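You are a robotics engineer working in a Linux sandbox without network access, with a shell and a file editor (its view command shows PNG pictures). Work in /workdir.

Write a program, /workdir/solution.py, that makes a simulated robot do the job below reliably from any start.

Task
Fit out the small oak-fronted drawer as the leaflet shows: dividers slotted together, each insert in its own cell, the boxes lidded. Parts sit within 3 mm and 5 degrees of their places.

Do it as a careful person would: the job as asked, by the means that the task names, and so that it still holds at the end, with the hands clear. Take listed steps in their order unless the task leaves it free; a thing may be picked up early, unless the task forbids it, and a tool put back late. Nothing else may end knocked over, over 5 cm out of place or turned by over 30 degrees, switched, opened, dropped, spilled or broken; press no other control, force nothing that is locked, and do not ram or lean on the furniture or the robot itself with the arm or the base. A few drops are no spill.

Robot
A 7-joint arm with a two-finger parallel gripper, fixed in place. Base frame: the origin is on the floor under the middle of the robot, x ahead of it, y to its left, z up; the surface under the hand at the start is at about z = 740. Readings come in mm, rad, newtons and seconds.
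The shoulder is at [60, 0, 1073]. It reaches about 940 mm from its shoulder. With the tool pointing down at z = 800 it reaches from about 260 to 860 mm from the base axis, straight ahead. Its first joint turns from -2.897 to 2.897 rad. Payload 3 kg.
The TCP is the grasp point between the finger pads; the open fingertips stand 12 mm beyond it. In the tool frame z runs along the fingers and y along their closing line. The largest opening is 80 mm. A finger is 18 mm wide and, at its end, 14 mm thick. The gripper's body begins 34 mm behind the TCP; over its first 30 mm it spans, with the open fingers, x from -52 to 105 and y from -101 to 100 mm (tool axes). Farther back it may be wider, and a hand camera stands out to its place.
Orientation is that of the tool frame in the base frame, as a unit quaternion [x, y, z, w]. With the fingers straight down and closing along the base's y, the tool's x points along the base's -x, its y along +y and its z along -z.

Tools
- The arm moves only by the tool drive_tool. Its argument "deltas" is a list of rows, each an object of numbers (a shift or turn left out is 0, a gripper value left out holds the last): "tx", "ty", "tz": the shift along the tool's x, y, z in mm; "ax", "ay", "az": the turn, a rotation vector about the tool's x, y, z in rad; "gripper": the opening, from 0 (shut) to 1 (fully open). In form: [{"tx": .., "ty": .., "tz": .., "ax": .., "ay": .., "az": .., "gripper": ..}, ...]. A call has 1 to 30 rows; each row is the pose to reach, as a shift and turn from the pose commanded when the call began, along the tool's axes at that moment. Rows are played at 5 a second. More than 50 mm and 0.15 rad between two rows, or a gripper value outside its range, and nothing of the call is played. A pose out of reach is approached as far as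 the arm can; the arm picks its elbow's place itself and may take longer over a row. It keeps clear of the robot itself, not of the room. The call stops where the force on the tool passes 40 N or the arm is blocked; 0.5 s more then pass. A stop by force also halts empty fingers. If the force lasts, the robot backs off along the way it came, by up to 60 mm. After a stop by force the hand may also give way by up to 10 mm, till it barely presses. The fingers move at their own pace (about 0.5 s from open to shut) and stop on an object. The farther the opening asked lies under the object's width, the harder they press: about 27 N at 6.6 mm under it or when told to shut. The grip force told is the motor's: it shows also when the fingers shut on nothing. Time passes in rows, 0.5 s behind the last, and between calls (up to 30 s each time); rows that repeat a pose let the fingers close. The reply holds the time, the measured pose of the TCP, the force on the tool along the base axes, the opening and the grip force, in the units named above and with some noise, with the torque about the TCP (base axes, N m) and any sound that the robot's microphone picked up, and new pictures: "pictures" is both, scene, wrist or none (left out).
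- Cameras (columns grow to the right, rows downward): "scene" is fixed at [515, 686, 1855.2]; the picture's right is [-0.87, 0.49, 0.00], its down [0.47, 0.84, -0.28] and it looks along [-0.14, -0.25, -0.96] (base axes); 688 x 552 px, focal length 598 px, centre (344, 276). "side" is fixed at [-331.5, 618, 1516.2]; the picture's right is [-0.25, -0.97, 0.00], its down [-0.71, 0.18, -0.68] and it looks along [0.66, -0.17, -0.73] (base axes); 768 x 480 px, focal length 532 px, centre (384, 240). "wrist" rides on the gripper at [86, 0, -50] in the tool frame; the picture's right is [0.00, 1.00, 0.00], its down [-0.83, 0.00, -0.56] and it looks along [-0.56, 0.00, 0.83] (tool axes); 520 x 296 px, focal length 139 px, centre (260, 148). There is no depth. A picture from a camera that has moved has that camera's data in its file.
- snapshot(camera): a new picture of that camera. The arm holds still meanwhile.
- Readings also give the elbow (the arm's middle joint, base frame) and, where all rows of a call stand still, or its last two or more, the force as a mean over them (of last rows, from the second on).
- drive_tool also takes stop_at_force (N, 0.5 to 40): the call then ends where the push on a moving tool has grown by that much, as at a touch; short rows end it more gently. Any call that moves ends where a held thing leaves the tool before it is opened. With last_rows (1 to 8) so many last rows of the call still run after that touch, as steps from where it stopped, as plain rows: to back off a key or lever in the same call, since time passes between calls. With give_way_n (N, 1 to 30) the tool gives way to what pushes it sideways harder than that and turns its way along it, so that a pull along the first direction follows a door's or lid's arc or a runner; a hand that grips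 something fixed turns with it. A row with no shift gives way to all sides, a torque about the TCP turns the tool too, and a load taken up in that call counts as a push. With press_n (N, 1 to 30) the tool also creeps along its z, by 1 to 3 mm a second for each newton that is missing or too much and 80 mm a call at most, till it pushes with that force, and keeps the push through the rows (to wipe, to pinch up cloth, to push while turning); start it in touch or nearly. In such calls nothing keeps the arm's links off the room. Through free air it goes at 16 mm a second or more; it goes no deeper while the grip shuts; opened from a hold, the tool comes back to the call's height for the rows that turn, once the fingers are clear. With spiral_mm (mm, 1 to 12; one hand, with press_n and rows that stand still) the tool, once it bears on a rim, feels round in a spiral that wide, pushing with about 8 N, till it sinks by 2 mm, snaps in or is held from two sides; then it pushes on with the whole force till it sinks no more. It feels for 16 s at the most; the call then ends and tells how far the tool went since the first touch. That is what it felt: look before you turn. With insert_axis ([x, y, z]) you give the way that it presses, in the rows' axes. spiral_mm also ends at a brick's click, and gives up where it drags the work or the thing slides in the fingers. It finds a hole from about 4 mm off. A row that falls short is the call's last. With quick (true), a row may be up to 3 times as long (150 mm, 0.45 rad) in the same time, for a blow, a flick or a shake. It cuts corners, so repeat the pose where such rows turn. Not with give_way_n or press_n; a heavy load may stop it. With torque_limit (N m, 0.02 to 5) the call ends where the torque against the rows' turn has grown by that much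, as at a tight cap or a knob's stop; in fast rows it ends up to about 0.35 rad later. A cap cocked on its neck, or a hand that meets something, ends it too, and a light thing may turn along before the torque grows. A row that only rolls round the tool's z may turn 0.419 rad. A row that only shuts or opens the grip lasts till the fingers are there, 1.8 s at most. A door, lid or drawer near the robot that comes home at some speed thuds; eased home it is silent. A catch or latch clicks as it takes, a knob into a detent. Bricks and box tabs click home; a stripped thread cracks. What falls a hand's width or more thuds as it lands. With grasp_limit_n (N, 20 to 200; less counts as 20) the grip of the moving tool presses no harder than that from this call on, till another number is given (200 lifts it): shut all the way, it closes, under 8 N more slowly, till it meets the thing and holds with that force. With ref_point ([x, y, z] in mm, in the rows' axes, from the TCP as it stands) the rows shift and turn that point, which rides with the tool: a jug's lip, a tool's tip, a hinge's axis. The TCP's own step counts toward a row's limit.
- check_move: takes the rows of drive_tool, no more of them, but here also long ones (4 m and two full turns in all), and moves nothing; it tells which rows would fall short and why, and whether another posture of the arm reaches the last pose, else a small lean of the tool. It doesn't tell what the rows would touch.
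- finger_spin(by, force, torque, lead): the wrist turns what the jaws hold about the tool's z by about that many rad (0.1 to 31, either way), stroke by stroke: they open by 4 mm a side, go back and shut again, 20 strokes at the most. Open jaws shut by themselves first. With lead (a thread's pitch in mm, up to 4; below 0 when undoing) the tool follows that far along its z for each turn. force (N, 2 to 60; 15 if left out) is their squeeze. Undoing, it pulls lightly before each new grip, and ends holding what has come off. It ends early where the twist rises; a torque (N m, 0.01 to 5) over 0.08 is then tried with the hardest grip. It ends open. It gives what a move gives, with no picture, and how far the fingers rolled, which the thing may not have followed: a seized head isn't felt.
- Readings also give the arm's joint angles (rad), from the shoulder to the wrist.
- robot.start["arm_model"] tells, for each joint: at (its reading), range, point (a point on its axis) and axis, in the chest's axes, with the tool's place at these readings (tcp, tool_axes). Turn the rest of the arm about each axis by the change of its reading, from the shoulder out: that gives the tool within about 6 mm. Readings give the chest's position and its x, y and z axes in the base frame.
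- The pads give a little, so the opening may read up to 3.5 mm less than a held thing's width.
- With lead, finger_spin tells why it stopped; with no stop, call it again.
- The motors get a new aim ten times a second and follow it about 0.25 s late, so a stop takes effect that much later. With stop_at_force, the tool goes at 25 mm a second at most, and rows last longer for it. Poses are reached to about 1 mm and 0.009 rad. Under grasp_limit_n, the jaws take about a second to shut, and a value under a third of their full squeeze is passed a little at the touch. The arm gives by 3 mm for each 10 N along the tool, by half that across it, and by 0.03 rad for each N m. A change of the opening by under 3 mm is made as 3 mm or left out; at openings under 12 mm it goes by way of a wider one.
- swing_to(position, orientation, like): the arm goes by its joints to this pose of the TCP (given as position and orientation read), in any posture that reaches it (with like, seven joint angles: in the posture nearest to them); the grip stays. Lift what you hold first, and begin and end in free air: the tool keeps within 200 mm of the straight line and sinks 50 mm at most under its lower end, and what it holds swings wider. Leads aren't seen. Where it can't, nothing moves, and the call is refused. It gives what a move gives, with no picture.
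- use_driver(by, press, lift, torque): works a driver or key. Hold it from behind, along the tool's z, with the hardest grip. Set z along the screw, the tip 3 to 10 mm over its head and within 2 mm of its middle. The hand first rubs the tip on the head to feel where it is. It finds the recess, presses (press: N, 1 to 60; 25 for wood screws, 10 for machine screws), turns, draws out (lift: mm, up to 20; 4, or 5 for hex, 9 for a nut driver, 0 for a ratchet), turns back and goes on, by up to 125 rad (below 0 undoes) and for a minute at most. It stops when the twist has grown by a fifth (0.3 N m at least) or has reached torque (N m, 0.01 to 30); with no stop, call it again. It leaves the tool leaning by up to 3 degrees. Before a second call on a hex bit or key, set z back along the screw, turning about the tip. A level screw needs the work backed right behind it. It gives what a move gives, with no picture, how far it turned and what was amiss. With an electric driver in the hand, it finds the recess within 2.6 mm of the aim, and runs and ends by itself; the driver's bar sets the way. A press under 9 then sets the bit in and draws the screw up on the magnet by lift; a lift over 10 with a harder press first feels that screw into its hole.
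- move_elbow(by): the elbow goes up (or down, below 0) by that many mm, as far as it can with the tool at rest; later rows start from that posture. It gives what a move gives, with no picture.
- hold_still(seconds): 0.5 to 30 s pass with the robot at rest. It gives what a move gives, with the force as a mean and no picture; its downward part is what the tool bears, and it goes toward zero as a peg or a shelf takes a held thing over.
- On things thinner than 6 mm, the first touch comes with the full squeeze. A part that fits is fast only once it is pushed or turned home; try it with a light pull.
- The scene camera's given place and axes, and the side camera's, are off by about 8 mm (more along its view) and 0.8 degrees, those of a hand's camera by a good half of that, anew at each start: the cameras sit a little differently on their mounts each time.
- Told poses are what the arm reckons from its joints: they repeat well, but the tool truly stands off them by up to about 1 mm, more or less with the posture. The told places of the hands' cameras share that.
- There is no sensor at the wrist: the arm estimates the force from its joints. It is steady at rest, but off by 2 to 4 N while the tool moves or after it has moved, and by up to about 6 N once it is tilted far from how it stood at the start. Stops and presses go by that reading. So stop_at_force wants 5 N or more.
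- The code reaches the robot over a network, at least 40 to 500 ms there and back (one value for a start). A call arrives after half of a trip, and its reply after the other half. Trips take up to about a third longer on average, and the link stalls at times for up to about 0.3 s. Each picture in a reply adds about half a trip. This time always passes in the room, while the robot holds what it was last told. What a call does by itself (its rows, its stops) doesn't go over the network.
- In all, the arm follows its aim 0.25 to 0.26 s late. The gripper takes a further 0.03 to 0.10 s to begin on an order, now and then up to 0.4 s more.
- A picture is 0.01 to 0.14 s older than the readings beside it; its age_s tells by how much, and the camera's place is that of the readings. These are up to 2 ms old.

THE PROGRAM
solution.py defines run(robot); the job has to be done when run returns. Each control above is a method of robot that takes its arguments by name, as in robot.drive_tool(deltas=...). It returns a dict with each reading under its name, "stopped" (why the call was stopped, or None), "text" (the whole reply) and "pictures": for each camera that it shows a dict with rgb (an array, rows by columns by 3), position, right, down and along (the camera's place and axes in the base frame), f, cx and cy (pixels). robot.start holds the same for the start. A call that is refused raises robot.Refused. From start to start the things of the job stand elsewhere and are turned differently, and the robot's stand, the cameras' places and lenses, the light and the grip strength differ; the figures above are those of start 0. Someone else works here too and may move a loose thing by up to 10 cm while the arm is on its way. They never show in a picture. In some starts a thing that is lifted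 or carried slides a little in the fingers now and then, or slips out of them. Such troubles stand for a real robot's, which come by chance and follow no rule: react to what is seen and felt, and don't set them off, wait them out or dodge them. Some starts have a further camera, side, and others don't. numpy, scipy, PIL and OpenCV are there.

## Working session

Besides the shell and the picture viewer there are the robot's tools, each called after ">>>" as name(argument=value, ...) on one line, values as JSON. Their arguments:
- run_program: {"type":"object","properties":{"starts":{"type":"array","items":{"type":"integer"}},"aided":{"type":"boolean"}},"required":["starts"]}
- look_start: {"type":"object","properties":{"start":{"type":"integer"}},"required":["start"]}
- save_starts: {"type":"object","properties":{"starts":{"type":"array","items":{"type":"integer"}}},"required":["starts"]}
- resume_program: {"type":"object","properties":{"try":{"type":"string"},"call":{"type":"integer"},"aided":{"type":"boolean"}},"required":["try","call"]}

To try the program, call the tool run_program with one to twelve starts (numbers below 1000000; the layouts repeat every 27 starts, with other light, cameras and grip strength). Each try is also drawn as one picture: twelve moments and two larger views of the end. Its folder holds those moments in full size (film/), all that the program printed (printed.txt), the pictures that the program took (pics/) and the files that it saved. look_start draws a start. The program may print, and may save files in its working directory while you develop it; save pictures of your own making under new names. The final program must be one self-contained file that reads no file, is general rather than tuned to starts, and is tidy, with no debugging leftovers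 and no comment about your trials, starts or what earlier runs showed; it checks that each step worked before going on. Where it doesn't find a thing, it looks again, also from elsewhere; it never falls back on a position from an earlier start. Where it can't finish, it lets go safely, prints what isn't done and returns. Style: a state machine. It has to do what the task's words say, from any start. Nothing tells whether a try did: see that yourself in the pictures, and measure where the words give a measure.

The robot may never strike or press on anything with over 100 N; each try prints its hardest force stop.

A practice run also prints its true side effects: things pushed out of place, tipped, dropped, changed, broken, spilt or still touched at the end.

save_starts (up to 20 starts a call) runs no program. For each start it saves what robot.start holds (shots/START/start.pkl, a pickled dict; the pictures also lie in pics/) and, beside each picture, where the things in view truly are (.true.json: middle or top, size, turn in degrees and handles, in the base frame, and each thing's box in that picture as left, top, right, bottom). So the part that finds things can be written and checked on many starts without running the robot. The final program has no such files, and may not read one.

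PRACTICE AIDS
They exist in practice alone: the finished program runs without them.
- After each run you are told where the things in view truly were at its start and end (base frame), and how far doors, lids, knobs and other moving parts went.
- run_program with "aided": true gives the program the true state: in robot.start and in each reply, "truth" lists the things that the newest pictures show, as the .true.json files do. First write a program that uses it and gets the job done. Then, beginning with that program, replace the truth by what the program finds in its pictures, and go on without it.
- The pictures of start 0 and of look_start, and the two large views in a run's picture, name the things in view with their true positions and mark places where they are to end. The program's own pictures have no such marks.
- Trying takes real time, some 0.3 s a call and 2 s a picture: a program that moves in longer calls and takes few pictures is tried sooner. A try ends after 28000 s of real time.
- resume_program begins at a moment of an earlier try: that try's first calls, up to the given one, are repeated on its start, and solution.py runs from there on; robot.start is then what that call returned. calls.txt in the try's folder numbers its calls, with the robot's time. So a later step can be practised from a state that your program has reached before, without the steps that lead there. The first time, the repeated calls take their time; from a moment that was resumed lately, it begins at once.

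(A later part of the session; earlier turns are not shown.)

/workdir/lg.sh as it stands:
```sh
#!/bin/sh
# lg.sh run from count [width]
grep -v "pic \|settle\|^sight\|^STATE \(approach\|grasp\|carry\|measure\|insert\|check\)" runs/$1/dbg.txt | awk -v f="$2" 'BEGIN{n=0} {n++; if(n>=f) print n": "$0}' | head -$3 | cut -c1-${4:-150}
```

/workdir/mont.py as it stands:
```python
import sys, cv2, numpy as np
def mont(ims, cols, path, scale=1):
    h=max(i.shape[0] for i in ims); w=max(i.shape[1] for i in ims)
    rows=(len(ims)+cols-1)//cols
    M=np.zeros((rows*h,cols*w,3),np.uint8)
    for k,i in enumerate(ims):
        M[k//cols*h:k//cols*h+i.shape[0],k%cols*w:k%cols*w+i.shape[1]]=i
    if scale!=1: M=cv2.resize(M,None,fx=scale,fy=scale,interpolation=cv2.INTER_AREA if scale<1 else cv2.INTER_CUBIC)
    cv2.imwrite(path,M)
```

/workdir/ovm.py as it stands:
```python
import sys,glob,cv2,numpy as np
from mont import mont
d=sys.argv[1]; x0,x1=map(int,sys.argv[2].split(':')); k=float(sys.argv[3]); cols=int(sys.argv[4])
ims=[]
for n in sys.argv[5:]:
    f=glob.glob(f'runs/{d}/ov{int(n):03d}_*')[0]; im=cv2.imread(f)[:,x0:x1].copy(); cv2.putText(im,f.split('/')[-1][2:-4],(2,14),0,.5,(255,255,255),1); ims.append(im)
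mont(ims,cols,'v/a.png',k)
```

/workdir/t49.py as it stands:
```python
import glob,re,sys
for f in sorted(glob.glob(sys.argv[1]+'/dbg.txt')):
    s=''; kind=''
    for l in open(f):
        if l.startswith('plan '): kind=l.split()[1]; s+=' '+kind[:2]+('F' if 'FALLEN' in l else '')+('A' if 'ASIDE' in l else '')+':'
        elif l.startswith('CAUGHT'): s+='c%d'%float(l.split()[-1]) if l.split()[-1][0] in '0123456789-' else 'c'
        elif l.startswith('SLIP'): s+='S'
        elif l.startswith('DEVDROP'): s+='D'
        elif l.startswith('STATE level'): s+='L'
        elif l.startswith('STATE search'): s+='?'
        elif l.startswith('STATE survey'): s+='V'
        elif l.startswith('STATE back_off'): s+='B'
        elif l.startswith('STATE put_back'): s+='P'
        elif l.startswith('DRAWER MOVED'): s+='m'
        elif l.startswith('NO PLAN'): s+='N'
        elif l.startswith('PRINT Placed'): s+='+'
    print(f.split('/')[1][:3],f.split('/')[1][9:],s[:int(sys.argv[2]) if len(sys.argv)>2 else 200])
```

>>> run_program(starts=[108,116,118,121,124,127,131,43])

```text
start 108: the program ran to its end; ended at 237 s after 50 calls; force stops 0; side effects: none; picture: runs/020_start108/film.png
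truly, at the start (base frame, mm): long divider middle [108.0, 740.0, 766.0], turned 45.0 degrees; long divider middle [197.0, 651.0, 766.0], turned 45.0 degrees; short divider middle [78.0, 770.0, 766.0], turned 45.0 degrees; short divider middle [138.0, 711.0, 766.0], turned 45.0 degrees; short divider middle [168.0, 681.0, 766.0], turned 45.0 degrees; walnut box middle [787.0, 499.0, 768.0], turned 119.0 degrees; walnut lid middle [380.0, 222.0, 754.0], turned 126.0 degrees; walnut box middle [600.0, 53.0, 768.0], turned 58.0 degrees; walnut lid middle [506.0, 100.0, 754.0], turned 52.0 degrees; walnut box middle [713.0, 213.0, 768.0], turned -29.0 degrees; walnut lid middle [665.0, 118.0, 754.0], turned 46.0 degrees; steel brush cup middle [534.0, 360.0, 783.0], turned 65.0 degrees; cherry lipstick block middle [471.0, 264.0, 774.0], turned -144.0 degrees; steel brush cup middle [702.0, 322.0, 783.0], turned 51.0 degrees; cherry lipstick block middle [613.0, 172.0, 774.0], turned -42.0 degrees; black ring stand middle [583.0, 254.0, 776.0], turned -38.0 degrees
truly, at the end (base frame, mm): long divider middle [274.0, 418.0, 838.0], turned -45.0 degrees; long divider middle [197.0, 651.0, 766.0], turned 45.0 degrees; short divider middle [78.0, 770.0, 766.0], turned 45.0 degrees; short divider middle [138.0, 711.0, 766.0], turned 45.0 degrees; short divider middle [168.0, 681.0, 766.0], turned 45.0 degrees; walnut box middle [787.0, 499.0, 768.0], turned 119.0 degrees; walnut lid middle [380.0, 222.0, 754.0], turned 126.0 degrees; walnut box middle [600.0, 53.0, 768.0], turned 58.0 degrees; walnut lid middle [506.0, 100.0, 754.0], turned 52.0 degrees; walnut box middle [713.0, 213.0, 768.0], turned -29.0 degrees; walnut lid middle [665.0, 118.0, 754.0], turned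 46.0 degrees; steel brush cup middle [534.0, 360.0, 783.0], turned 65.0 degrees; cherry lipstick block middle [471.0, 264.0, 774.0], turned -144.0 degrees; steel brush cup middle [702.0, 322.0, 783.0], turned 51.0 degrees; cherry lipstick block middle [613.0, 172.0, 774.0], turned -42.0 degrees; black ring stand middle [583.0, 254.0, 776.0], turned -38.0 degrees
Cannot go on: row 1 steps farther than a row can; nothing moved
Not done: long divider at (0, -33); long divider at (0, 33); short div
cpu 83 calls 50

start 116: the program ran to its end; ended at 747 s after 314 calls; force stops 0; side effects: none; picture: runs/020_start116/film.png
truly, at the start (base frame, mm): long divider middle [250.0, 599.0, 766.0], turned 45.0 degrees; long divider middle [339.0, 510.0, 766.0], turned 45.0 degrees; short divider middle [220.0, 629.0, 766.0], turned 45.0 degrees; short divider middle [279.0, 569.0, 766.0], turned 45.0 degrees; short divider middle [309.0, 539.0, 766.0], turned 45.0 degrees; walnut box middle [608.0, 488.0, 768.0], turned 115.0 degrees; walnut lid middle [628.0, 164.0, 754.0], turned -13.0 degrees; walnut box middle [837.0, 117.0, 768.0], turned 52.0 degrees; walnut lid middle [659.0, 53.0, 754.0], turned -41.0 degrees; walnut box middle [701.0, 403.0, 768.0], turned -49.0 degrees; walnut lid middle [758.0, -100.0, 754.0], turned -176.0 degrees; steel brush cup middle [752.0, 285.0, 783.0], turned 35.0 degrees; cherry lipstick block middle [685.0, 233.0, 774.0], turned -50.0 degrees; steel brush cup middle [922.0, 237.0, 783.0], turned 59.0 degrees; cherry lipstick block middle [784.0, 24.0, 774.0], turned -160.0 degrees; black ring stand middle [717.0, 124.0, 776.0], turned -57.0 degrees
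truly, at the end (base frame, mm): long divider middle [479.0, 337.0, 768.0], turned 135.0 degrees; long divider middle [525.0, 384.0, 768.0], turned 135.0 degrees; short divider middle [549.0, 313.0, 768.0], turned 45.0 degrees; short divider middle [456.0, 407.0, 768.0], turned -135.0 degrees; short divider middle [502.0, 360.0, 768.0], turned -135.0 degrees; walnut box middle [478.0, 290.0, 776.0], turned 135.0 degrees; walnut lid middle [480.0, 383.0, 811.0], turned -45.0 degrees; walnut box middle [572.0, 289.0, 776.0], turned 135.0 degrees; walnut lid middle [478.0, 290.0, 811.0], turned -45.0 degrees; walnut box middle [479.0, 383.0, 776.0], turned -135.0 degrees; walnut lid middle [572.0, 289.0, 811.0], turned -135.0 degrees; steel brush cup middle [479.0, 475.0, 791.0], turned 48.0 degrees; cherry lipstick block middle [526.0, 429.0, 782.0], turned -45.0 degrees; steel brush cup middle [619.0, 338.0, 791.0], turned 134.0 degrees; cherry lipstick block middle [573.0, 384.0, 782.0], turned -135.0 degrees; black ring stand middle [385.0, 383.0, 784.0], turned -45.0 degrees
The drawer is fitted out.
cpu 84 calls 315

start 118: the program ran to its end; ended at 873 s after 378 calls; force stops 0; side effects: none; picture: runs/020_start118/film.png
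truly, at the start (base frame, mm): long divider middle [600.0, 247.0, 766.0], turned 0.0 degrees; long divider middle [600.0, 121.0, 766.0], turned 0.0 degrees; short divider middle [600.0, 289.0, 766.0], turned 0.0 degrees; short divider middle [600.0, 205.0, 766.0], turned 0.0 degrees; short divider middle [600.0, 163.0, 766.0], turned 0.0 degrees; walnut box middle [727.0, -541.0, 768.0], turned -93.0 degrees; walnut lid middle [448.0, -321.0, 754.0], turned -4.0 degrees; walnut box middle [713.0, -408.0, 768.0], turned -87.0 degrees; walnut lid middle [530.0, -396.0, 754.0], turned -176.0 degrees; walnut box middle [580.0, -527.0, 768.0], turned 148.0 degrees; walnut lid middle [443.0, -443.0, 754.0], turned -82.0 degrees; steel brush cup middle [885.0, -359.0, 783.0], turned -20.0 degrees; cherry lipstick block middle [431.0, -234.0, 774.0], turned -20.0 degrees; steel brush cup middle [595.0, -312.0, 783.0], turned 20.0 degrees; cherry lipstick block middle [769.0, -246.0, 774.0], turned 76.0 degrees; black ring stand middle [458.0, -629.0, 776.0], turned -139.0 degrees
truly, at the end (base frame, mm): long divider middle [577.0, -100.0, 768.0], turned 90.0 degrees; long divider middle [643.0, -100.0, 768.0], turned 90.0 degrees; short divider middle [610.0, -165.0, 768.0], turned 0.0 degrees; short divider middle [609.0, -33.0, 768.0], turned -180.0 degrees; short divider middle [610.0, -100.0, 768.0], turned 0.0 degrees; walnut box middle [610.0, -67.0, 776.0], turned 0.0 degrees; walnut lid middle [609.0, -67.0, 811.0], turned 0.0 degrees; walnut box middle [543.0, -132.0, 776.0], turned -90.0 degrees; walnut lid middle [543.0, -133.0, 811.0], turned -180.0 degrees; walnut box middle [610.0, -199.0, 776.0], turned -90.0 degrees; walnut lid middle [610.0, -199.0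, 811.0], turned -91.0 degrees; steel brush cup middle [675.0, -197.0, 791.0], turned -160.0 degrees; cherry lipstick block middle [676.0, -133.0, 782.0], turned 0.0 degrees; steel brush cup middle [677.0, 0.0, 791.0], turned 61.0 degrees; cherry lipstick block middle [676.0, -66.0, 782.0], turned 90.0 degrees; black ring stand middle [543.0, 0.0, 784.0], turned -90.0 degrees
The drawer is fitted out.
cpu 95 calls 379

start 121: the program ran to its end; ended at 982 s after 437 calls; force stops 0; side effects: none; picture: runs/020_start121/film.png
truly, at the start (base frame, mm): long divider middle [214.0, 634.0, 766.0], turned 45.0 degrees; long divider middle [303.0, 545.0, 766.0], turned 45.0 degrees; short divider middle [185.0, 664.0, 766.0], turned 45.0 degrees; short divider middle [244.0, 605.0, 766.0], turned 45.0 degrees; short divider middle [274.0, 575.0, 766.0], turned 45.0 degrees; walnut box middle [764.0, 248.0, 768.0], turned 69.0 degrees; walnut lid middle [520.0, 151.0, 754.0], turned -45.0 degrees; walnut box middle [661.0, 287.0, 768.0], turned -38.0 degrees; walnut lid middle [603.0, 81.0, 754.0], turned -60.0 degrees; walnut box middle [797.0, 152.0, 768.0], turned -32.0 degrees; walnut lid middle [708.0, -61.0, 754.0], turned -28.0 degrees; steel brush cup middle [730.0, 337.0, 783.0], turned -43.0 degrees; cherry lipstick block middle [596.0, 193.0, 774.0], turned -52.0 degrees; steel brush cup middle [931.0, 234.0, 783.0], turned 109.0 degrees; cherry lipstick block middle [737.0, 50.0, 774.0], turned 20.0 degrees; black ring stand middle [889.0, 108.0, 776.0], turned 155.0 degrees
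truly, at the end (base frame, mm): long divider middle [472.0, 416.0, 768.0], turned 133.0 degrees; long divider middle [520.0, 461.0, 768.0], turned 133.0 degrees; short divider middle [541.0, 390.0, 768.0], turned 43.0 degrees; short divider middle [451.0, 487.0, 768.0], turned -137.0 degrees; short divider middle [496.0, 438.0, 768.0], turned -137.0 degrees; walnut box middle [564.0, 365.0, 776.0], turned 133.0 degrees; walnut lid middle [469.0, 369.0, 811.0], turned -47.0 degrees; walnut box middle [469.0, 369.0, 776.0], turned -47.0 degrees; walnut lid middle [564.0, 364.0, 811.0], turned -47.0 degrees; walnut box middle [475.0, 462.0, 776.0], turned 43.0 degrees; walnut lid middle [475.0, 461.0, 811.0], turned 43.0 degrees; steel brush cup middle [478.0, 555.0, 791.0], turned 8.0 degrees; cherry lipstick block middle [522.0, 508.0, 782.0], turned -47.0 degrees; steel brush cup middle [612.0, 410.0, 791.0], turned 36.0 degrees; cherry lipstick block middle [567.0, 458.0, 782.0], turned 43.0 degrees; black ring stand middle [380.0, 466.0, 784.0], turned -135.0 degrees
The drawer is fitted out.
cpu 106 calls 438

start 124: the program ran to its end; ended at 934 s after 469 calls; force stops 0; side effects: none; picture: runs/020_start124/film.png
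truly, at the start (base frame, mm): long divider middle [250.0, 599.0, 766.0], turned 45.0 degrees; long divider middle [339.0, 510.0, 766.0], turned 45.0 degrees; short divider middle [220.0, 629.0, 766.0], turned 45.0 degrees; short divider middle [279.0, 569.0, 766.0], turned 45.0 degrees; short divider middle [309.0, 539.0, 766.0], turned 45.0 degrees; walnut box middle [699.0, 213.0, 768.0], turned -45.0 degrees; walnut lid middle [478.0, 126.0, 754.0], turned -60.0 degrees; walnut box middle [844.0, 369.0, 768.0], turned 141.0 degrees; walnut lid middle [628.0, 37.0, 754.0], turned 68.0 degrees; walnut box middle [797.0, 195.0, 768.0], turned -65.0 degrees; walnut lid middle [716.0, -41.0, 754.0], turned 0.0 degrees; steel brush cup middle [912.0, 219.0, 783.0], turned -173.0 degrees; cherry lipstick block middle [618.0, 169.0, 774.0], turned 86.0 degrees; steel brush cup middle [911.0, 38.0, 783.0], turned 26.0 degrees; cherry lipstick block middle [777.0, 41.0, 774.0], turned 35.0 degrees; black ring stand middle [679.0, 454.0, 776.0], turned -137.0 degrees
truly, at the end (base frame, mm): long divider middle [479.0, 337.0, 768.0], turned 135.0 degrees; long divider middle [525.0, 384.0, 768.0], turned 135.0 degrees; short divider middle [549.0, 314.0, 768.0], turned 45.0 degrees; short divider middle [502.0, 360.0, 768.0], turned -135.0 degrees; short divider middle [455.0, 407.0, 768.0], turned 45.0 degrees; walnut box middle [479.0, 289.0, 776.0], turned -45.0 degrees; walnut lid middle [479.0, 381.0, 811.0], turned -45.0 degrees; walnut box middle [479.0, 382.0, 776.0], turned -135.0 degrees; walnut lid middle [572.0, 289.0, 811.0], turned 135.0 degrees; walnut box middle [572.0, 289.0, 776.0], turned 45.0 degrees; walnut lid middle [479.0, 289.0, 811.0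], turned 45.0 degrees; steel brush cup middle [620.0, 337.0, 791.0], turned -152.0 degrees; cherry lipstick block middle [526.0, 429.0, 782.0], turned 135.0 degrees; steel brush cup middle [479.0, 478.0, 791.0], turned 77.0 degrees; cherry lipstick block middle [572.0, 383.0, 782.0], turned 45.0 degrees; black ring stand middle [385.0, 383.0, 784.0], turned -135.0 degrees
The drawer is fitted out.
cpu 90 calls 470

start 127: the program ran to its end; ended at 955 s after 520 calls; force stops 0; side effects: none; picture: runs/020_start127/film.png
truly, at the start (base frame, mm): long divider middle [108.0, 740.0, 766.0], turned 45.0 degrees; long divider middle [197.0, 651.0, 766.0], turned 45.0 degrees; short divider middle [78.0, 770.0, 766.0], turned 45.0 degrees; short divider middle [138.0, 711.0, 766.0], turned 45.0 degrees; short divider middle [168.0, 681.0, 766.0], turned 45.0 degrees; walnut box middle [626.0, 454.0, 768.0], turned 117.0 degrees; walnut lid middle [491.0, 178.0, 754.0], turned 46.0 degrees; walnut box middle [332.0, 282.0, 768.0], turned -152.0 degrees; walnut lid middle [643.0, 218.0, 754.0], turned -160.0 degrees; walnut box middle [732.0, 324.0, 768.0], turned -71.0 degrees; walnut lid middle [558.0, 97.0, 754.0], turned -28.0 degrees; steel brush cup middle [733.0, 536.0, 783.0], turned 105.0 degrees; cherry lipstick block middle [417.0, 221.0, 774.0], turned -51.0 degrees; steel brush cup middle [805.0, 259.0, 783.0], turned 131.0 degrees; cherry lipstick block middle [642.0, 47.0, 774.0], turned 55.0 degrees; black ring stand middle [539.0, 246.0, 776.0], turned -50.0 degrees
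truly, at the end (base frame, mm): long divider middle [337.0, 479.0, 781.0], turned 135.0 degrees; long divider middle [276.0, 421.0, 855.0], turned -45.0 degrees; short divider middle [78.0, 770.0, 766.0], turned 45.0 degrees; short divider middle [138.0, 711.0, 766.0], turned 45.0 degrees; short divider middle [168.0, 681.0, 766.0], turned 45.0 degrees; walnut box middle [626.0, 454.0, 768.0], turned 117.0 degrees; walnut lid middle [491.0, 178.0, 754.0], turned 46.0 degrees; walnut box middle [332.0, 282.0, 768.0], turned -152.0 degrees; walnut lid middle [643.0, 218.0, 754.0], turned -160.0 degrees; walnut box middle [732.0, 324.0, 768.0], turned -71.0 degrees; walnut lid middle [558.0, 97.0, 754.0], turned -28.0 degrees; steel brush cup middle [733.0, 536.0, 783.0], turned 105.0 degrees; cherry lipstick block middle [417.0, 221.0, 774.0], turned -51.0 degrees; steel brush cup middle [805.0, 259.0, 783.0], turned 131.0 degrees; cherry lipstick block middle [642.0, 47.0, 774.0], turned 55.0 degrees; black ring stand middle [539.0, 246.0, 776.0], turned -50.0 degrees
CAP
cpu 78 calls 521

start 131: the program ran to its end; ended at 699 s after 313 calls; force stops 0; side effects: none; picture: runs/020_start131/film.png
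truly, at the start (base frame, mm): long divider middle [108.0, 740.0, 766.0], turned 45.0 degrees; long divider middle [197.0, 651.0, 766.0], turned 45.0 degrees; short divider middle [79.0, 770.0, 766.0], turned 45.0 degrees; short divider middle [138.0, 711.0, 766.0], turned 45.0 degrees; short divider middle [168.0, 681.0, 766.0], turned 45.0 degrees; walnut box middle [589.0, 332.0, 768.0], turned 15.0 degrees; walnut lid middle [257.0, 356.0, 754.0], turned 50.0 degrees; walnut box middle [815.0, 437.0, 768.0], turned 146.0 degrees; walnut lid middle [596.0, 168.0, 754.0], turned -145.0 degrees; walnut box middle [667.0, 252.0, 768.0], turned 133.0 degrees; walnut lid middle [707.0, 130.0, 754.0], turned 92.0 degrees; steel brush cup middle [657.0, 427.0, 783.0], turned -49.0 degrees; cherry lipstick block middle [455.0, 291.0, 774.0], turned -38.0 degrees; steel brush cup middle [518.0, 566.0, 783.0], turned 40.0 degrees; cherry lipstick block middle [648.0, 44.0, 774.0], turned 21.0 degrees; black ring stand middle [403.0, 227.0, 776.0], turned -36.0 degrees
truly, at the end (base frame, mm): long divider middle [337.0, 478.0, 768.0], turned 135.0 degrees; long divider middle [384.0, 525.0, 768.0], turned 135.0 degrees; short divider middle [408.0, 455.0, 768.0], turned -135.0 degrees; short divider middle [314.0, 548.0, 768.0], turned -135.0 degrees; short divider middle [361.0, 502.0, 768.0], turned -135.0 degrees; walnut box middle [337.0, 432.0, 776.0], turned -45.0 degrees; walnut lid middle [337.0, 526.0, 811.0], turned 135.0 degrees; walnut box middle [337.0, 526.0, 776.0], turned 45.0 degrees; walnut lid middle [337.0, 432.0, 811.0], turned -136.0 degrees; walnut box middle [431.0, 431.0, 776.0], turned -135.0 degrees; walnut lid middle [431.0, 431.0,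 811.0], turned 135.0 degrees; steel brush cup middle [478.0, 478.0, 791.0], turned -23.0 degrees; cherry lipstick block middle [385.0, 572.0, 782.0], turned -45.0 degrees; steel brush cup middle [338.0, 620.0, 791.0], turned 79.0 degrees; cherry lipstick block middle [431.0, 526.0, 782.0], turned 45.0 degrees; black ring stand middle [244.0, 525.0, 784.0], turned 45.0 degrees
The drawer is fitted out.
cpu 93 calls 314

start 43: the program ran to its end; ended at 951 s after 520 calls; force stops 1, the hardest at 40 N; side effects: dr long1 is still touched; picture: runs/020_start43/film.png
truly, at the start (base frame, mm): long divider middle [250.0, 599.0, 766.0], turned 45.0 degrees; long divider middle [339.0, 510.0, 766.0], turned 45.0 degrees; short divider middle [220.0, 629.0, 766.0], turned 45.0 degrees; short divider middle [279.0, 569.0, 766.0], turned 45.0 degrees; short divider middle [309.0, 539.0, 766.0], turned 45.0 degrees; walnut box middle [699.0, 213.0, 768.0], turned -45.0 degrees; walnut lid middle [478.0, 126.0, 754.0], turned -60.0 degrees; walnut box middle [844.0, 369.0, 768.0], turned 141.0 degrees; walnut lid middle [628.0, 37.0, 754.0], turned 68.0 degrees; walnut box middle [797.0, 195.0, 768.0], turned -65.0 degrees; walnut lid middle [716.0, -41.0, 754.0], turned 0.0 degrees; steel brush cup middle [912.0, 219.0, 783.0], turned -173.0 degrees; cherry lipstick block middle [618.0, 169.0, 774.0], turned 86.0 degrees; steel brush cup middle [911.0, 38.0, 783.0], turned 26.0 degrees; cherry lipstick block middle [777.0, 41.0, 774.0], turned 35.0 degrees; black ring stand middle [679.0, 454.0, 776.0], turned -137.0 degrees
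truly, at the end (base frame, mm): long divider middle [478.0, 339.0, 788.0], turned -45.0 degrees; long divider middle [475.0, 342.0, 833.0], turned -45.0 degrees; short divider middle [220.0, 629.0, 766.0], turned 45.0 degrees; short divider middle [279.0, 569.0, 766.0], turned 45.0 degrees; short divider middle [309.0, 539.0, 766.0], turned 45.0 degrees; walnut box middle [699.0, 213.0, 768.0], turned -45.0 degrees; walnut lid middle [478.0, 126.0, 754.0], turned -60.0 degrees; walnut box middle [844.0, 369.0, 768.0], turned 141.0 degrees; walnut lid middle [628.0, 37.0, 754.0], turned 68.0 degrees; walnut box middle [797.0, 195.0, 768.0], turned -65.0 degrees; walnut lid middle [716.0, -41.0, 754.0], turned 0.0 degrees; steel brush cup middle [912.0, 219.0, 783.0], turned -173.0 degrees; cherry lipstick block middle [618.0, 169.0, 774.0], turned 86.0 degrees; steel brush cup middle [911.0, 38.0, 783.0], turned 26.0 degrees; cherry lipstick block middle [777.0, 41.0, 774.0], turned 35.0 degrees; black ring stand middle [679.0, 454.0, 776.0], turned -137.0 degrees
CAP
cpu 130 calls 521
```

```bash
cd /workdir; python3 t49.py 'runs/020_*' 330; ./lg.sh 020_start108 8 60 170
```

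```text
020 108 V lo:S? loFA:? loF: loF:
020 116 V lo:c12+ lo:+ sh:+ sh:+ sh:c8+ bo:+ bo:+ bo:+ li:+ li:+ li:+ st:+ bl:+ bl:+ cu:+ cu:+
020 118 V lo:+ lo:+ sh:+ sh:+ sh:+ bo:+ bo:+ bo:+ li:+ li:+ li:+ st:S? st:+ bl:+ bl:+ cu:+ cu:c8c9c9c8c8c9c8c8P cu:+
020 121 V lo:+ lo:+ sh:L+ sh:c14c36Lmc24L+ sh:c48S?m+ bo:+ bo: bo:+ bo:+ li:c10c9c9c9c9c9+ li:+ li:c10c10+ st:+ bl:+ bl:S? bl:+ cu:+ cu:+
020 124 V lo:+ lo:c10+ sh:Lc12L+ sh:c12c13Lc12Lc14Lc14Lc11Lc8Lc10P sh:+ sh:+ bo:+ bo:+ bo:+ li:+ li:c11+ li:+ st:+ bl:+ bl:+ cu:c13+ cu:+
020 127 V lo:? lo:c4Lc3Lc4Lc5Lc6Lc6Lc7Lc6P lo:c6c6Lc7Lc7Lc8Lc9Lc9Lc9P lo:c7Lc7Lc0Lc8Lc9Lc1Lc10Lc2P lo:c10Lc11Lc4Lc13Lc14L
020 131 V lo:+ lo:+ sh:c15L+ sh:+ sh:+ bo:+ bo:+ bo:+ li:+ li:+ li:+ st:+ bl:+ bl:+ cu:+ cu:+
020 43 V lo:? loF:LS? loFA:? loF:L? lo:c1Lc1Lmc2Lc2Lc3Lc3Lc18Lc4P lo:c3c3Lc4Lc4Lc5Lc5Lc5Lc5P lo:c4c3Lc4Lc5Lc5Lc5Lc5Lc5P lo:
8: doubt short divider 0.5 0.8
9: STATE choose 88.5 call 12
10: plan long divider at (0, -33) [108.83 740.83 746.  ]   [18.0, 180.0, 10.8] lean 0.0 (5.529666925147907, 0.0, 0) 0.0 margin 58.91
11: route 4 20.0
12: approach long divider True 0.81 0.57 [-0.7   0.37  0.    0.    0.    0.94]
13: grasp 0.39 [-0.18 -0.06  0.18 -4.31 -0.03  2.87]
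14: gap 5.9 [0.3 0.4 0.3] 25.6
15: !! call 19 stopped in row 16: the held thing left the tool; the commanded pose is now the measured one [] [332.7, 481.7, 883.9] 0.0
16: STATE recover 112.2 call 19
17: SLIP long divider [ 220.22 -254.36  105.33] [-11.43 -34.1  110.78]
18: STATE search 115.8 call 21
19:   dump 3
20: sits long divider at (0, -33) 5 False 0.15 [ 0.15  0.03 -0.16 -2.03] 0.66 74.23 [  -44.6     8.4    38.9  -575.6 -2222.5 -2143.5]
21: SEARCH 5 0.66 [329.23 526.5  785.5 ] lean 93.93 [-39.59  -5.29  45.5 ]
22: STATE choose 135.8 call 26
23: elbow -110.43 -53.56 [0.483, 0.288, 0.553, 2.32, -0.487, 0.408, -2.508]
24: plan long divider at (0, -33) [312.02 516.4  786.88] FALLEN ASIDE [62.0, 0.0, 7.0] lean 15.06 (-45, 0.0, 0.0) -90 margin 139.2
25: grasp 0.44 [-1.21 -0.06  1.18 -2.62 -8.76  0.84]
26: gap 39.0 [-0.2  0.4  1.9] 26.1
27: STATE set_aside 179.9 call 34
28: STATE search 188.9 call 39
29:   dump 10
30: sits long divider at (0, -33) 5 False 0.15 [-0.2  -0.8   0.03 -0.74] 0.62 93.47 [  -1.4  -67.4   90.5 1578.    -2.2   -2.3]
31: SEARCH 5 0.62 [274.57 418.24 838.32] lean 90.41 [  -1.5  -120.43   98.32]
32: STATE choose 205.9 call 44
33: plan long divider at (0, -33) [288.77 432.32 838.46] FALLEN  [60.4, 180.0, 21.0] lean 66.05 (5.529666925147907, 0.0, 26) 0.0 margin 11.33
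34: route 2 -50.84
35: !! call 46 None ["out of reach, approached as far as the arm can: row 6 (row 6: the arm would meet the robot's body; short by 2.0 mm and 0.122 rad)"] [220.9, 371.9, 9
36: STATE choose 227.6 call 46
37: elbow 175.77 164.85 [0.134, -0.553, 1.271, 2.836, 2.855, 0.487, -0.92]
38: plan long divider at (0, -33) [288.77 432.32 838.46] FALLEN  [60.4, 0.0, 22.1] lean 66.05 (5.529666925147907, 0.0, -26) 0.0 margin 35.78
39: route 2 -13.26
40: !! call 48 None ["out of reach, approached as far as the arm can: row 20 (row 20: the arm would meet the robot's body; short by 0.0 mm and 0.052 rad)"] [219.4, 360.1,
41: PRINT Cannot go on: row 1 steps farther than a row can; nothing moved
42: STATE give_up 234.8 call 48
43: STATE finish 234.8 call 48
44: PRINT Not done: long divider at (0, -33); long divider at (0, 33); short divider at (66, 0); short divider at (0, 0); short divider at (-66, 0); box at (33, -66); box
```

```bash
cd /workdir && grep -n "MOVED" runs/020_start121/dbg.txt; ./lg.sh 020_start121 8 70 150
```

```text
134:DRAWER MOVED 0.83 [-0.1   1.    0.    0.    0.   -6.61]
194:DRAWER MOVED 0.11 [-10.06  49.71   0.     0.     0.   -27.57]
8: STATE choose 48.1 call 11
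9: plan long divider at (0, -33) [214.49 634.16 746.  ]   [18.0, 180.0, 11.1] lean 0.0 (8.707645992816296, 0.0, 0) 0.0 margin 73.21
10: approach long divider True 0.89 0.57 [-0.7   0.62  0.    0.    0.    0.99]
11: grasp 0.55 [-0.38  0.59 -0.02  1.52 -2.34  0.96]
12: gap 6.0 [-0.6 -0.2  1. ] 31.6
13: in hand 5.99 0.06 [-0.   -0.07 -0.    1.62  2.35 -1.73]
14: top 0 [-0.52 -0.16  0.37  2.47  1.81  2.2 ]
15: in hand 5.95 0.0 [ 0.    0.01 -0.   -1.95 10.65 -2.44]
16: insert 0.03 drop 22.5 [1.1 1.  0.8] 6.0
17: sits long divider at (0, -33) 2 True 0.75 [-0.1   0.3   0.04  0.6 ] 0.76 0.3 [-0.   0.4 -0.   3.9 -2.   1. ]
18: PRINT Placed the long divider at (0, -33).
19: STATE choose 120.8 call 34
20: plan long divider at (0, 33) [302.87 545.75 746.  ]   [18.0, 180.0, 4.2] lean 0.0 (8.707645992816296, 0.0, 0) 0.0 margin 83.55
21: approach long divider True 0.86 0.58 [-0.62 -0.01  0.    0.    0.    3.82]
22: grasp 0.59 [-0.04  0.01  0.48 -0.31 -0.96 -1.03]
23: gap 6.0 [-1.  -0.7  0.7] 32.3
24: in hand 5.88 0.39 [-0.   -0.   -0.    1.8   9.11 -2.56]
25: top 0 [-0.08  0.18  0.07  3.87 -0.95  2.09]
26: in hand 5.18 0.0 [ 0.    0.04 -0.    1.41  2.85  1.1 ]
27: lower 1.83 [-0.6  0.1  1.7] stopped in row 11: the force on the tool
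28: insert -0.17 drop 0.0 [-0.6  0.1  1.7] 6.0
29: sits long divider at (0, 33) 2 True 0.8 [ 0.02 -0.2   0.02 -1.25] 0.8 0.06 [ 0.  -0.1 -0.   4.6 -0.2 -1.3]
30: PRINT Placed the long divider at (0, 33).
31: STATE choose 164.9 call 56
32: plan short divider at (66, 0) [184.31 664.27 746.  ]   [28.0, 0.0, 3.8] lean 10.0 (8.707645992816296, 0.0, 0) 0.0 margin 72.12
33: approach short divider True 0.84 0.53 [-0.5   0.19  0.    0.    0.    1.3 ]
34: grasp 0.55 [-0.67  0.27  0.19  2.44  0.57 -3.29]
35: gap 6.0 [-0.6 -1.3  0. ] 32.2
36: in hand 7.83 -0.12 [  0.    -0.05  -0.    -4.68 -41.14  -0.18]
37: STATE level 187.0 call 63
38: LEVEL -0.09 [-1.3 -2.1  2.3]
39: in hand 6.8 0.3 [  0.    -0.04  -0.    -5.1  -25.36  -0.72]
40: top 0 [ 0.5   0.01  0.29 -2.13 -3.45  1.8 ]
41: in hand 6.89 0.0 [ -0.    -0.08   0.    -4.34 -12.    -1.76]
42: insert -0.1 drop 0.0 [-1.6 -2.9  4.2] 6.0
43: sits short divider at (66, 0) 2 True 0.73 [-0.77  0.49 -0.12 -0.43] 0.75 0.52 [-0.8  0.6 -0.1  3.4 -2.3 -1. ]
44: PRINT Placed the short divider at (66, 0).
45: STATE choose 219.7 call 82
46: plan short divider at (0, 0) [272.94 575.29 746.  ]   [18.0, 180.0, 4.6] lean 0.0 (8.707645992816296, 0.0, 0) 0.0 margin 79.87
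47: approach short divider True 0.89 0.53 [ 0.06 -0.11  0.    0.    0.    1.11]
48: grasp 0.48 [-0.09  0.26  0.01  1.65 -1.12  1.44]
49: gap 6.0 [-1.4 -2.   0.2] 31.9
50: in hand 0.12 0.0 [ 0.    0.01 -0.    1.34 -7.88 -0.99]
51: top 0 [-0.56 -0.25  0.42  1.    7.65 -0.55]
52: lower 4.88 [-1.7 -0.9 -0.2] stopped in row 9: the force on the tool 
53: in hand 0.08 0.0 [  0.     0.    -0.    -1.96 -19.45  -4.02]
54: CAUGHT short divider 0 14.12
55: in hand 1.21 0.42 [ -0.     0.01   0.    -2.44 -11.92  -4.44]
56: top 1 [-0.24  0.27  0.38  3.46 -2.79  0.03]
57: in hand 1.64 0.0 [  0.     0.03  -0.    -2.19 -22.65  -0.24]
58: lower 45.62 [-0.8 -1.2  0.1] stopped in row 3: the force on the tool 
59: lower 43.52 [-1.9  0.   1.5] stopped in row 3: the force on the tool 
60: lower 34.62 [-3.   0.2 -0.1] stopped in row 4: the force on the tool 
61: lower 30.22 [ 0.1 -0.6  1.1] stopped in row 3: the force on the tool 
62: insert 28.22 drop 0.0 [ 0.1 -0.6  1.1] 6.0
63: CAUGHT short divider 1 36.78
64: in hand 0.0 0.0 [   0.     -0.12    0.     -2.98 -253.58    2.67]
65: STATE level 269.2 call 108
66: LEVEL 2.15 [-5.3 -6.2  7.5]
67: in hand 1.0 2.85 [ 0.    0.11 -0.   -1.38 47.84 -0.78]
68: DRAWER MOVED 0.83 [-0.1   1.    0.    0.    0.   -6.61]
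69: top 2 [-0.23 -0.03  0.12  0.79 -1.85 -0.99]
70: in hand 3.85 0.0 [ 0.    0.    0.   -1.5  -1.96  0.32]
71: lower 42.08 [-1.   1.   1.9] stopped in row 4: the force on the tool 
72: lower 42.08 [-1.2 -1.5  0.4] stopped in row 2: the force on the tool 
73: insert 40.08 drop 0.0 [-1.2 -1.5  0.4] 6.0
74: CAUGHT short divider 2 24.92
75: in hand 0.0 0.0 [   0.     -0.09    0.     -0.87 -126.89    2.14]
76: STATE level 295.7 call 123
77: lower 6.51 [-0.4 -0.6  1. ] stopped in row 8: the force on the tool 
```

```bash
cd /workdir && ./lg.sh 020_start127 8 24 190; echo; ./lg.sh 020_start43 8 75 190
```

```text
8: STATE choose 49.5 call 11
9: plan long divider at (0, -33) [108.66 739.91 746.  ]   [18.0, 180.0, 11.5] lean 0.0 (22.0, 0.0, 0) 0.0 margin 62.52
10: approach long divider True 0.85 0.37 [-0.65  0.44  0.    0.    0.    0.87]
11: grasp 0.33 [ 0.36  0.06 -0.61 -2.3  -3.08  6.46]
12: gap 5.9 [ 0.9  0.2 -0.2] 32.8
13: in hand 6.99 0.06 [ 0.    0.28 -0.   -0.09  1.54 -0.85]
14: top 0 [-0.22  0.36  0.24  2.74 -2.85 -0.1 ]
15: lower 1.15 [ 0.5  0.1 -0.3] stopped in row 9: the force on the tool 
16: in hand 0.01 0.0 [  0.     0.03   0.    -0.02 -33.67   0.28]
17: lower 12.45 [ 2.7 -1.5  0.7] stopped in row 5: the force on the tool 
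18: insert 0.45 drop 22.5 [ 2.4 -1.5  1.5] 5.9
19: sits long divider at (0, -33) 2 True 0.14 [ 0.13  0.1   0.41 -2.46] 0.29 28.89 [ 1.1  0.5 25.2 17.7 27.1 -2.7]
20: STATE search 117.5 call 27
21:   dump 7
22: sits long divider at (0, -33) 5 False 0.22 [ 0.56  0.32  1.39 -2.  ] 0.61 92.78 [    0.2    -0.1    66.5 -3120.7     1.    320.2]
23: SEARCH 5 0.61 [334.49 481.31 794.88] lean 168.28 [ -3.82 -32.97  54.88]
24: STATE choose 140.0 call 33
25: plan long divider at (0, -33) [197.43 651.22 746.  ]   [18.0, 0.0, 12.4] lean 0.0 (22.0, 0.0, 0) 0.0 margin 52.15
26: approach long divider True 0.81 0.37 [ 0.21 -0.07  0.    0.    0.   -0.47]
27: grasp 0.64 [ 1.46  0.57  0.55  1.08 -3.32  3.47]
28: gap 5.9 [ 0.4 -0.3 -0.9] 33.4
29: in hand 5.21 -0.21 [ 0.    0.22 -0.   -0.05  6.03 -0.78]
30: top 0 [-0.05 -0.42 -0.15 -3.99  6.57  0.38]
31: lower 14.55 [-0.3  0.4 -0.7] stopped in row 5: the force on the tool 

8: STATE choose 46.6 call 11
9: plan long divider at (0, -33) [249.87 599.28 746.  ]   [18.0, 180.0, 11.1] lean 0.0 (7.130024374818163, 0.0, 0) 0.0 margin 77.25
10: approach long divider True 0.86 0.58 [-0.8   0.15  0.    0.    0.   -0.04]
11: grasp 0.39 [-0.17 -0.04  0.83 -2.52  1.22 -0.72]
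12: gap 5.9 [-1.1  1.6  0.8] 24.9
13: in hand 6.34 -0.69 [ 0.    0.11  0.    2.6   5.53 -1.07]
14: top 0 [-0.14  0.4  -0.69  3.57  1.32  1.13]
15: in hand 0.98 0.0 [  0.    -0.    -0.     0.86 -33.87   0.21]
16: lower 14.59 [ 0.2 -2.1  2.1] stopped in row 4: the force on the tool 
17: lower 9.69 [-2.7  1.  -1. ] stopped in row 3: the force on the tool 
18: lower 3.99 [-2.5  1.1  0.5] stopped in row 3: the force on the tool 
19: lower 3.99 [-1.9  0.8  0. ] stopped in row 2: the force on the tool 
20: insert 3.99 drop 21.0 [-1.9  0.8  0. ] 5.9
21: sits long divider at (0, -33) 2 True 0.19 [-0.31  0.41  0.11 -1.48] 0.26 29.04 [-1.3  1.1 25.6 34.2 25.1 -6.8]
22: STATE search 116.4 call 34
23:   dump 7
24: sits long divider at (0, -33) 5 False 0.31 [-0.38  0.66  0.47 -6.13] 0.7 58.78 [ -7.8   0.4  29.3   9.3 224.9  -2. ]
25: SEARCH 5 0.7 [476.28 340.06 796.78] lean 12.89 [ -3.38 -32.79  56.78]
26: STATE choose 137.7 call 40
27: plan long divider at (0, -33) [473.27 343.34 777.29] FALLEN  [45.9, 0.0, 9.2] lean 18.56 (7.130024374818163, 0.0, -14) 0.0 margin 96.36
28: grasp 0.57 [-0.38  0.16  0.62 -5.67 -2.65 -3.5 ]
29: gap 5.3 [-4.   0.4  7.6] 25.2
30: in hand 1.5 1.17 [  0.     0.11  -0.    -5.55 -46.45   0.42]
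31: STATE level 163.4 call 47
32: LEVEL 2.22 [-0.6 -0.5  4.9]
33: !! call 54 stopped in row 5: the held thing left the tool; the commanded pose is now the measured one [] [482.6, 333.1, 887.6] 0.0
34: STATE recover 175.1 call 54
35: SLIP long divider [ 4.66 -5.6  75.72] [ -1.27 -33.26 112.11]
36: STATE search 177.7 call 56
37:   dump 15
38: sits long divider at (0, -33) 5 False 0.2 [ 0.24 -0.65  0.13 -3.62] 0.73 68.97 [   21.5   -41.1    35.4 -1577.5  -218.7  -158.3]
39: SEARCH 5 0.73 [478.28 307.85 782.98] lean 91.12 [ 20.82 -54.15  42.98]
40: STATE choose 195.9 call 61
41: plan long divider at (0, -33) [464.65 293.21 783.37] FALLEN ASIDE [48.0, 180.0, 7.6] lean 13.76 (-75, 0.0, 0.0) 90 margin 26.21
42: grasp 0.33 [ 0.32  0.17  0.26  3.3  -6.34  0.49]
43: gap 39.1 [0.6 2.6 0.7] 25.3
44: STATE set_aside 240.5 call 69
45: STATE search 247.8 call 74
46:   dump 22
47: sits long divider at (0, -33) 5 False 0.16 [ 0.91  0.68  0.23 10.68] 0.69 93.86 [   91.1   -68.5    90.7    -8.7 -2222.9  2214.2]
48: SEARCH 5 0.69 [480.2  210.62 838.64] lean 90.23 [  90.97 -121.5    98.64]
49: STATE choose 266.4 call 79
50: plan long divider at (0, -33) [494.45 224.66 838.72] FALLEN  [60.4, 180.0, 18.0] lean 65.86 (7.130024374818163, 0.0, -26) 0.0 margin 36.56
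51: grasp 0.72 [ 0.03  0.55  0.29  0.93 -1.34  2.76]
52: gap 5.3 [-1.6  0.9  2.4] 25.2
53: in hand 0.0 0.0 [ 0.    0.2   0.    1.96 13.25 -2.03]
54: STATE level 294.4 call 86
55: lower 8.71 [-0.2  2.3 -2.5] stopped in row 9: the force on the tool 
56: lower 8.51 [-0.3  1.3 -1.1] stopped in row 3: the force on the tool 
57: LEVEL 8.51 [-0.3  1.3 -1.1]
58: in hand 1.3 -0.75 [ 0.   -0.08  0.   -3.45 -1.84  3.48]
59: top 0 [ 0.05  0.25 -0.12  2.39 -0.09 -2.1 ]
60: in hand 0.21 0.0 [ 0.    0.13 -0.    0.07  6.29 -1.3 ]
61: lower 14.3 [-0.7 -0.7  1.6] stopped in row 4: the force on the tool 
62: lower 2.9 [-0.7  1.2  0.6] stopped in row 4: the force on the tool 
63: lower 2.8 [-0.4  0.8  0.3] stopped in row 2: the force on the tool 
64: insert 2.8 drop 22.5 [-0.4  0.8  0.3] 5.6
65: sits long divider at (0, -33) 2 True 0.18 [-0.74 -0.22  0.04 -6.52] 0.21 26.2 [ 1.2 -0.3 24.8  4.1 10.2 -7.3]
66: STATE search 323.6 call 104
67:   dump 34
68: sits long divider at (0, -33) 5 False 0.27 [-0.47  0.48  0.87 -6.65] 0.62 93.57 [   -2.9    -0.3    67.2 -3118.2     1.9   321.1]
69: SEARCH 5 0.62 [473.52 342.33 795.58] lean 168.24 [ -6.94 -33.14  55.58]
70: STATE choose 345.1 call 110
71: elbow -261.61 -199.26 [-0.623, 0.721, 1.293, 2.3, -1.203, 0.766, -2.068]
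72: plan long divider at (0, -33) [338.2  510.76 746.  ]   [18.0, 0.0, 14.5] lean 0.0 (7.130024374818163, 0.0, 0) 0.0 margin 34.09
73: approach long divider True 0.18 0.58 [0.27 0.72 0.   0.   0.   6.41]
74: refind [(0.8324578188872365, array([ 0.16, -0.79,  0.  ,  0.  ,  0.  , -0.04]))]
75: grasp 0.5 [-0.23  0.24  0.99 -1.53 -3.15  3.02]
76: gap 5.9 [-0.5  2.1 -0.1] 24.8
77: in hand 5.71 0.0 [ 0.   -0.03  0.    2.78  5.44 -0.41]
78: top 0 [-0.13  0.16 -0.29 -0.8   3.5   3.11]
79: lower 17.19 [ 0.2  1.6 -0.5] stopped in row 3: the force on the tool 
80: in hand 0.15 0.0 [  0.     0.05  -0.     3.83 -84.87  -8.81]
81: CAUGHT long divider 0 1.81
82: in hand 0.23 0.27 [  0.    -0.     0.     3.67 -97.85  -8.03]
```

```bash
cd /workdir && sed -n 8,40p runs/020_start43/dbg.txt | cut -c1-150; rm -f v/a.png; python3 ovm.py 020_start43 300:740 1.0 4 2 3 5 6 31 32 33 35
```

```text
STATE choose 46.6 call 11
plan long divider at (0, -33) [249.87 599.28 746.  ]   [18.0, 180.0, 11.1] lean 0.0 (7.130024374818163, 0.0, 0) 0.0 margin 77.25
STATE approach 46.6 call 11
approach long divider True 0.86 0.58 [-0.8   0.15  0.    0.    0.   -0.04]
STATE grasp 81.9 call 12
  pic 1
grasp 0.39 [-0.17 -0.04  0.83 -2.52  1.22 -0.72]
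gap 5.9 [-1.1  1.6  0.8] 24.9
STATE carry 88.2 call 16
STATE measure 93.8 call 18
in hand 6.34 -0.69 [ 0.    0.11  0.    2.6   5.53 -1.07]
  pic 2
sight 0.83 [ 0.3 -0.8 -0.2 -1.3  0.7  0.5]
STATE insert 93.8 call 18
settle 5 0.42
top 0 [-0.14  0.4  -0.69  3.57  1.32  1.13]
in hand 0.98 0.0 [  0.    -0.    -0.     0.86 -33.87   0.21]
  pic 3
lower 14.59 [ 0.2 -2.1  2.1] stopped in row 4: the force on the tool 
lower 9.69 [-2.7  1.  -1. ] stopped in row 3: the force on the tool 
lower 3.99 [-2.5  1.1  0.5] stopped in row 3: the force on the tool 
lower 3.99 [-1.9  0.8  0. ] stopped in row 2: the force on the tool 
insert 3.99 drop 21.0 [-1.9  0.8  0. ] 5.9
STATE check 113.2 call 33
sight 0.8 [ 0.  -1.1 -0.7 -0.8  3.   0.6] [ 0.7 -0.5 -0.2 -2.7  0.7 -0.2]
  pic 4
sits long divider at (0, -33) 2 True 0.19 [-0.31  0.41  0.11 -1.48] 0.26 29.04 [-1.3  1.1 25.6 34.2 25.1 -6.8]
  pic 5
STATE search 116.4 call 34
sight 0.75 [-0.   0.7  0.3 -0.3 -2.6 -1.3] [-0.3  0.6  0.1  2.1 -2.7 -0.8] [-1.  -0.1 -0.2  2.3  1.9  1.5] [ 0.1 -1.1 -0.7 -1.5  1.8 -0.1] [ 1.  -0.2 
  pic 6
  dump 7
sits long divider at (0, -33) 5 False 0.31 [-0.38  0.66  0.47 -6.13] 0.7 58.78 [ -7.8   0.4  29.3   9.3 224.9  -2. ]
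```

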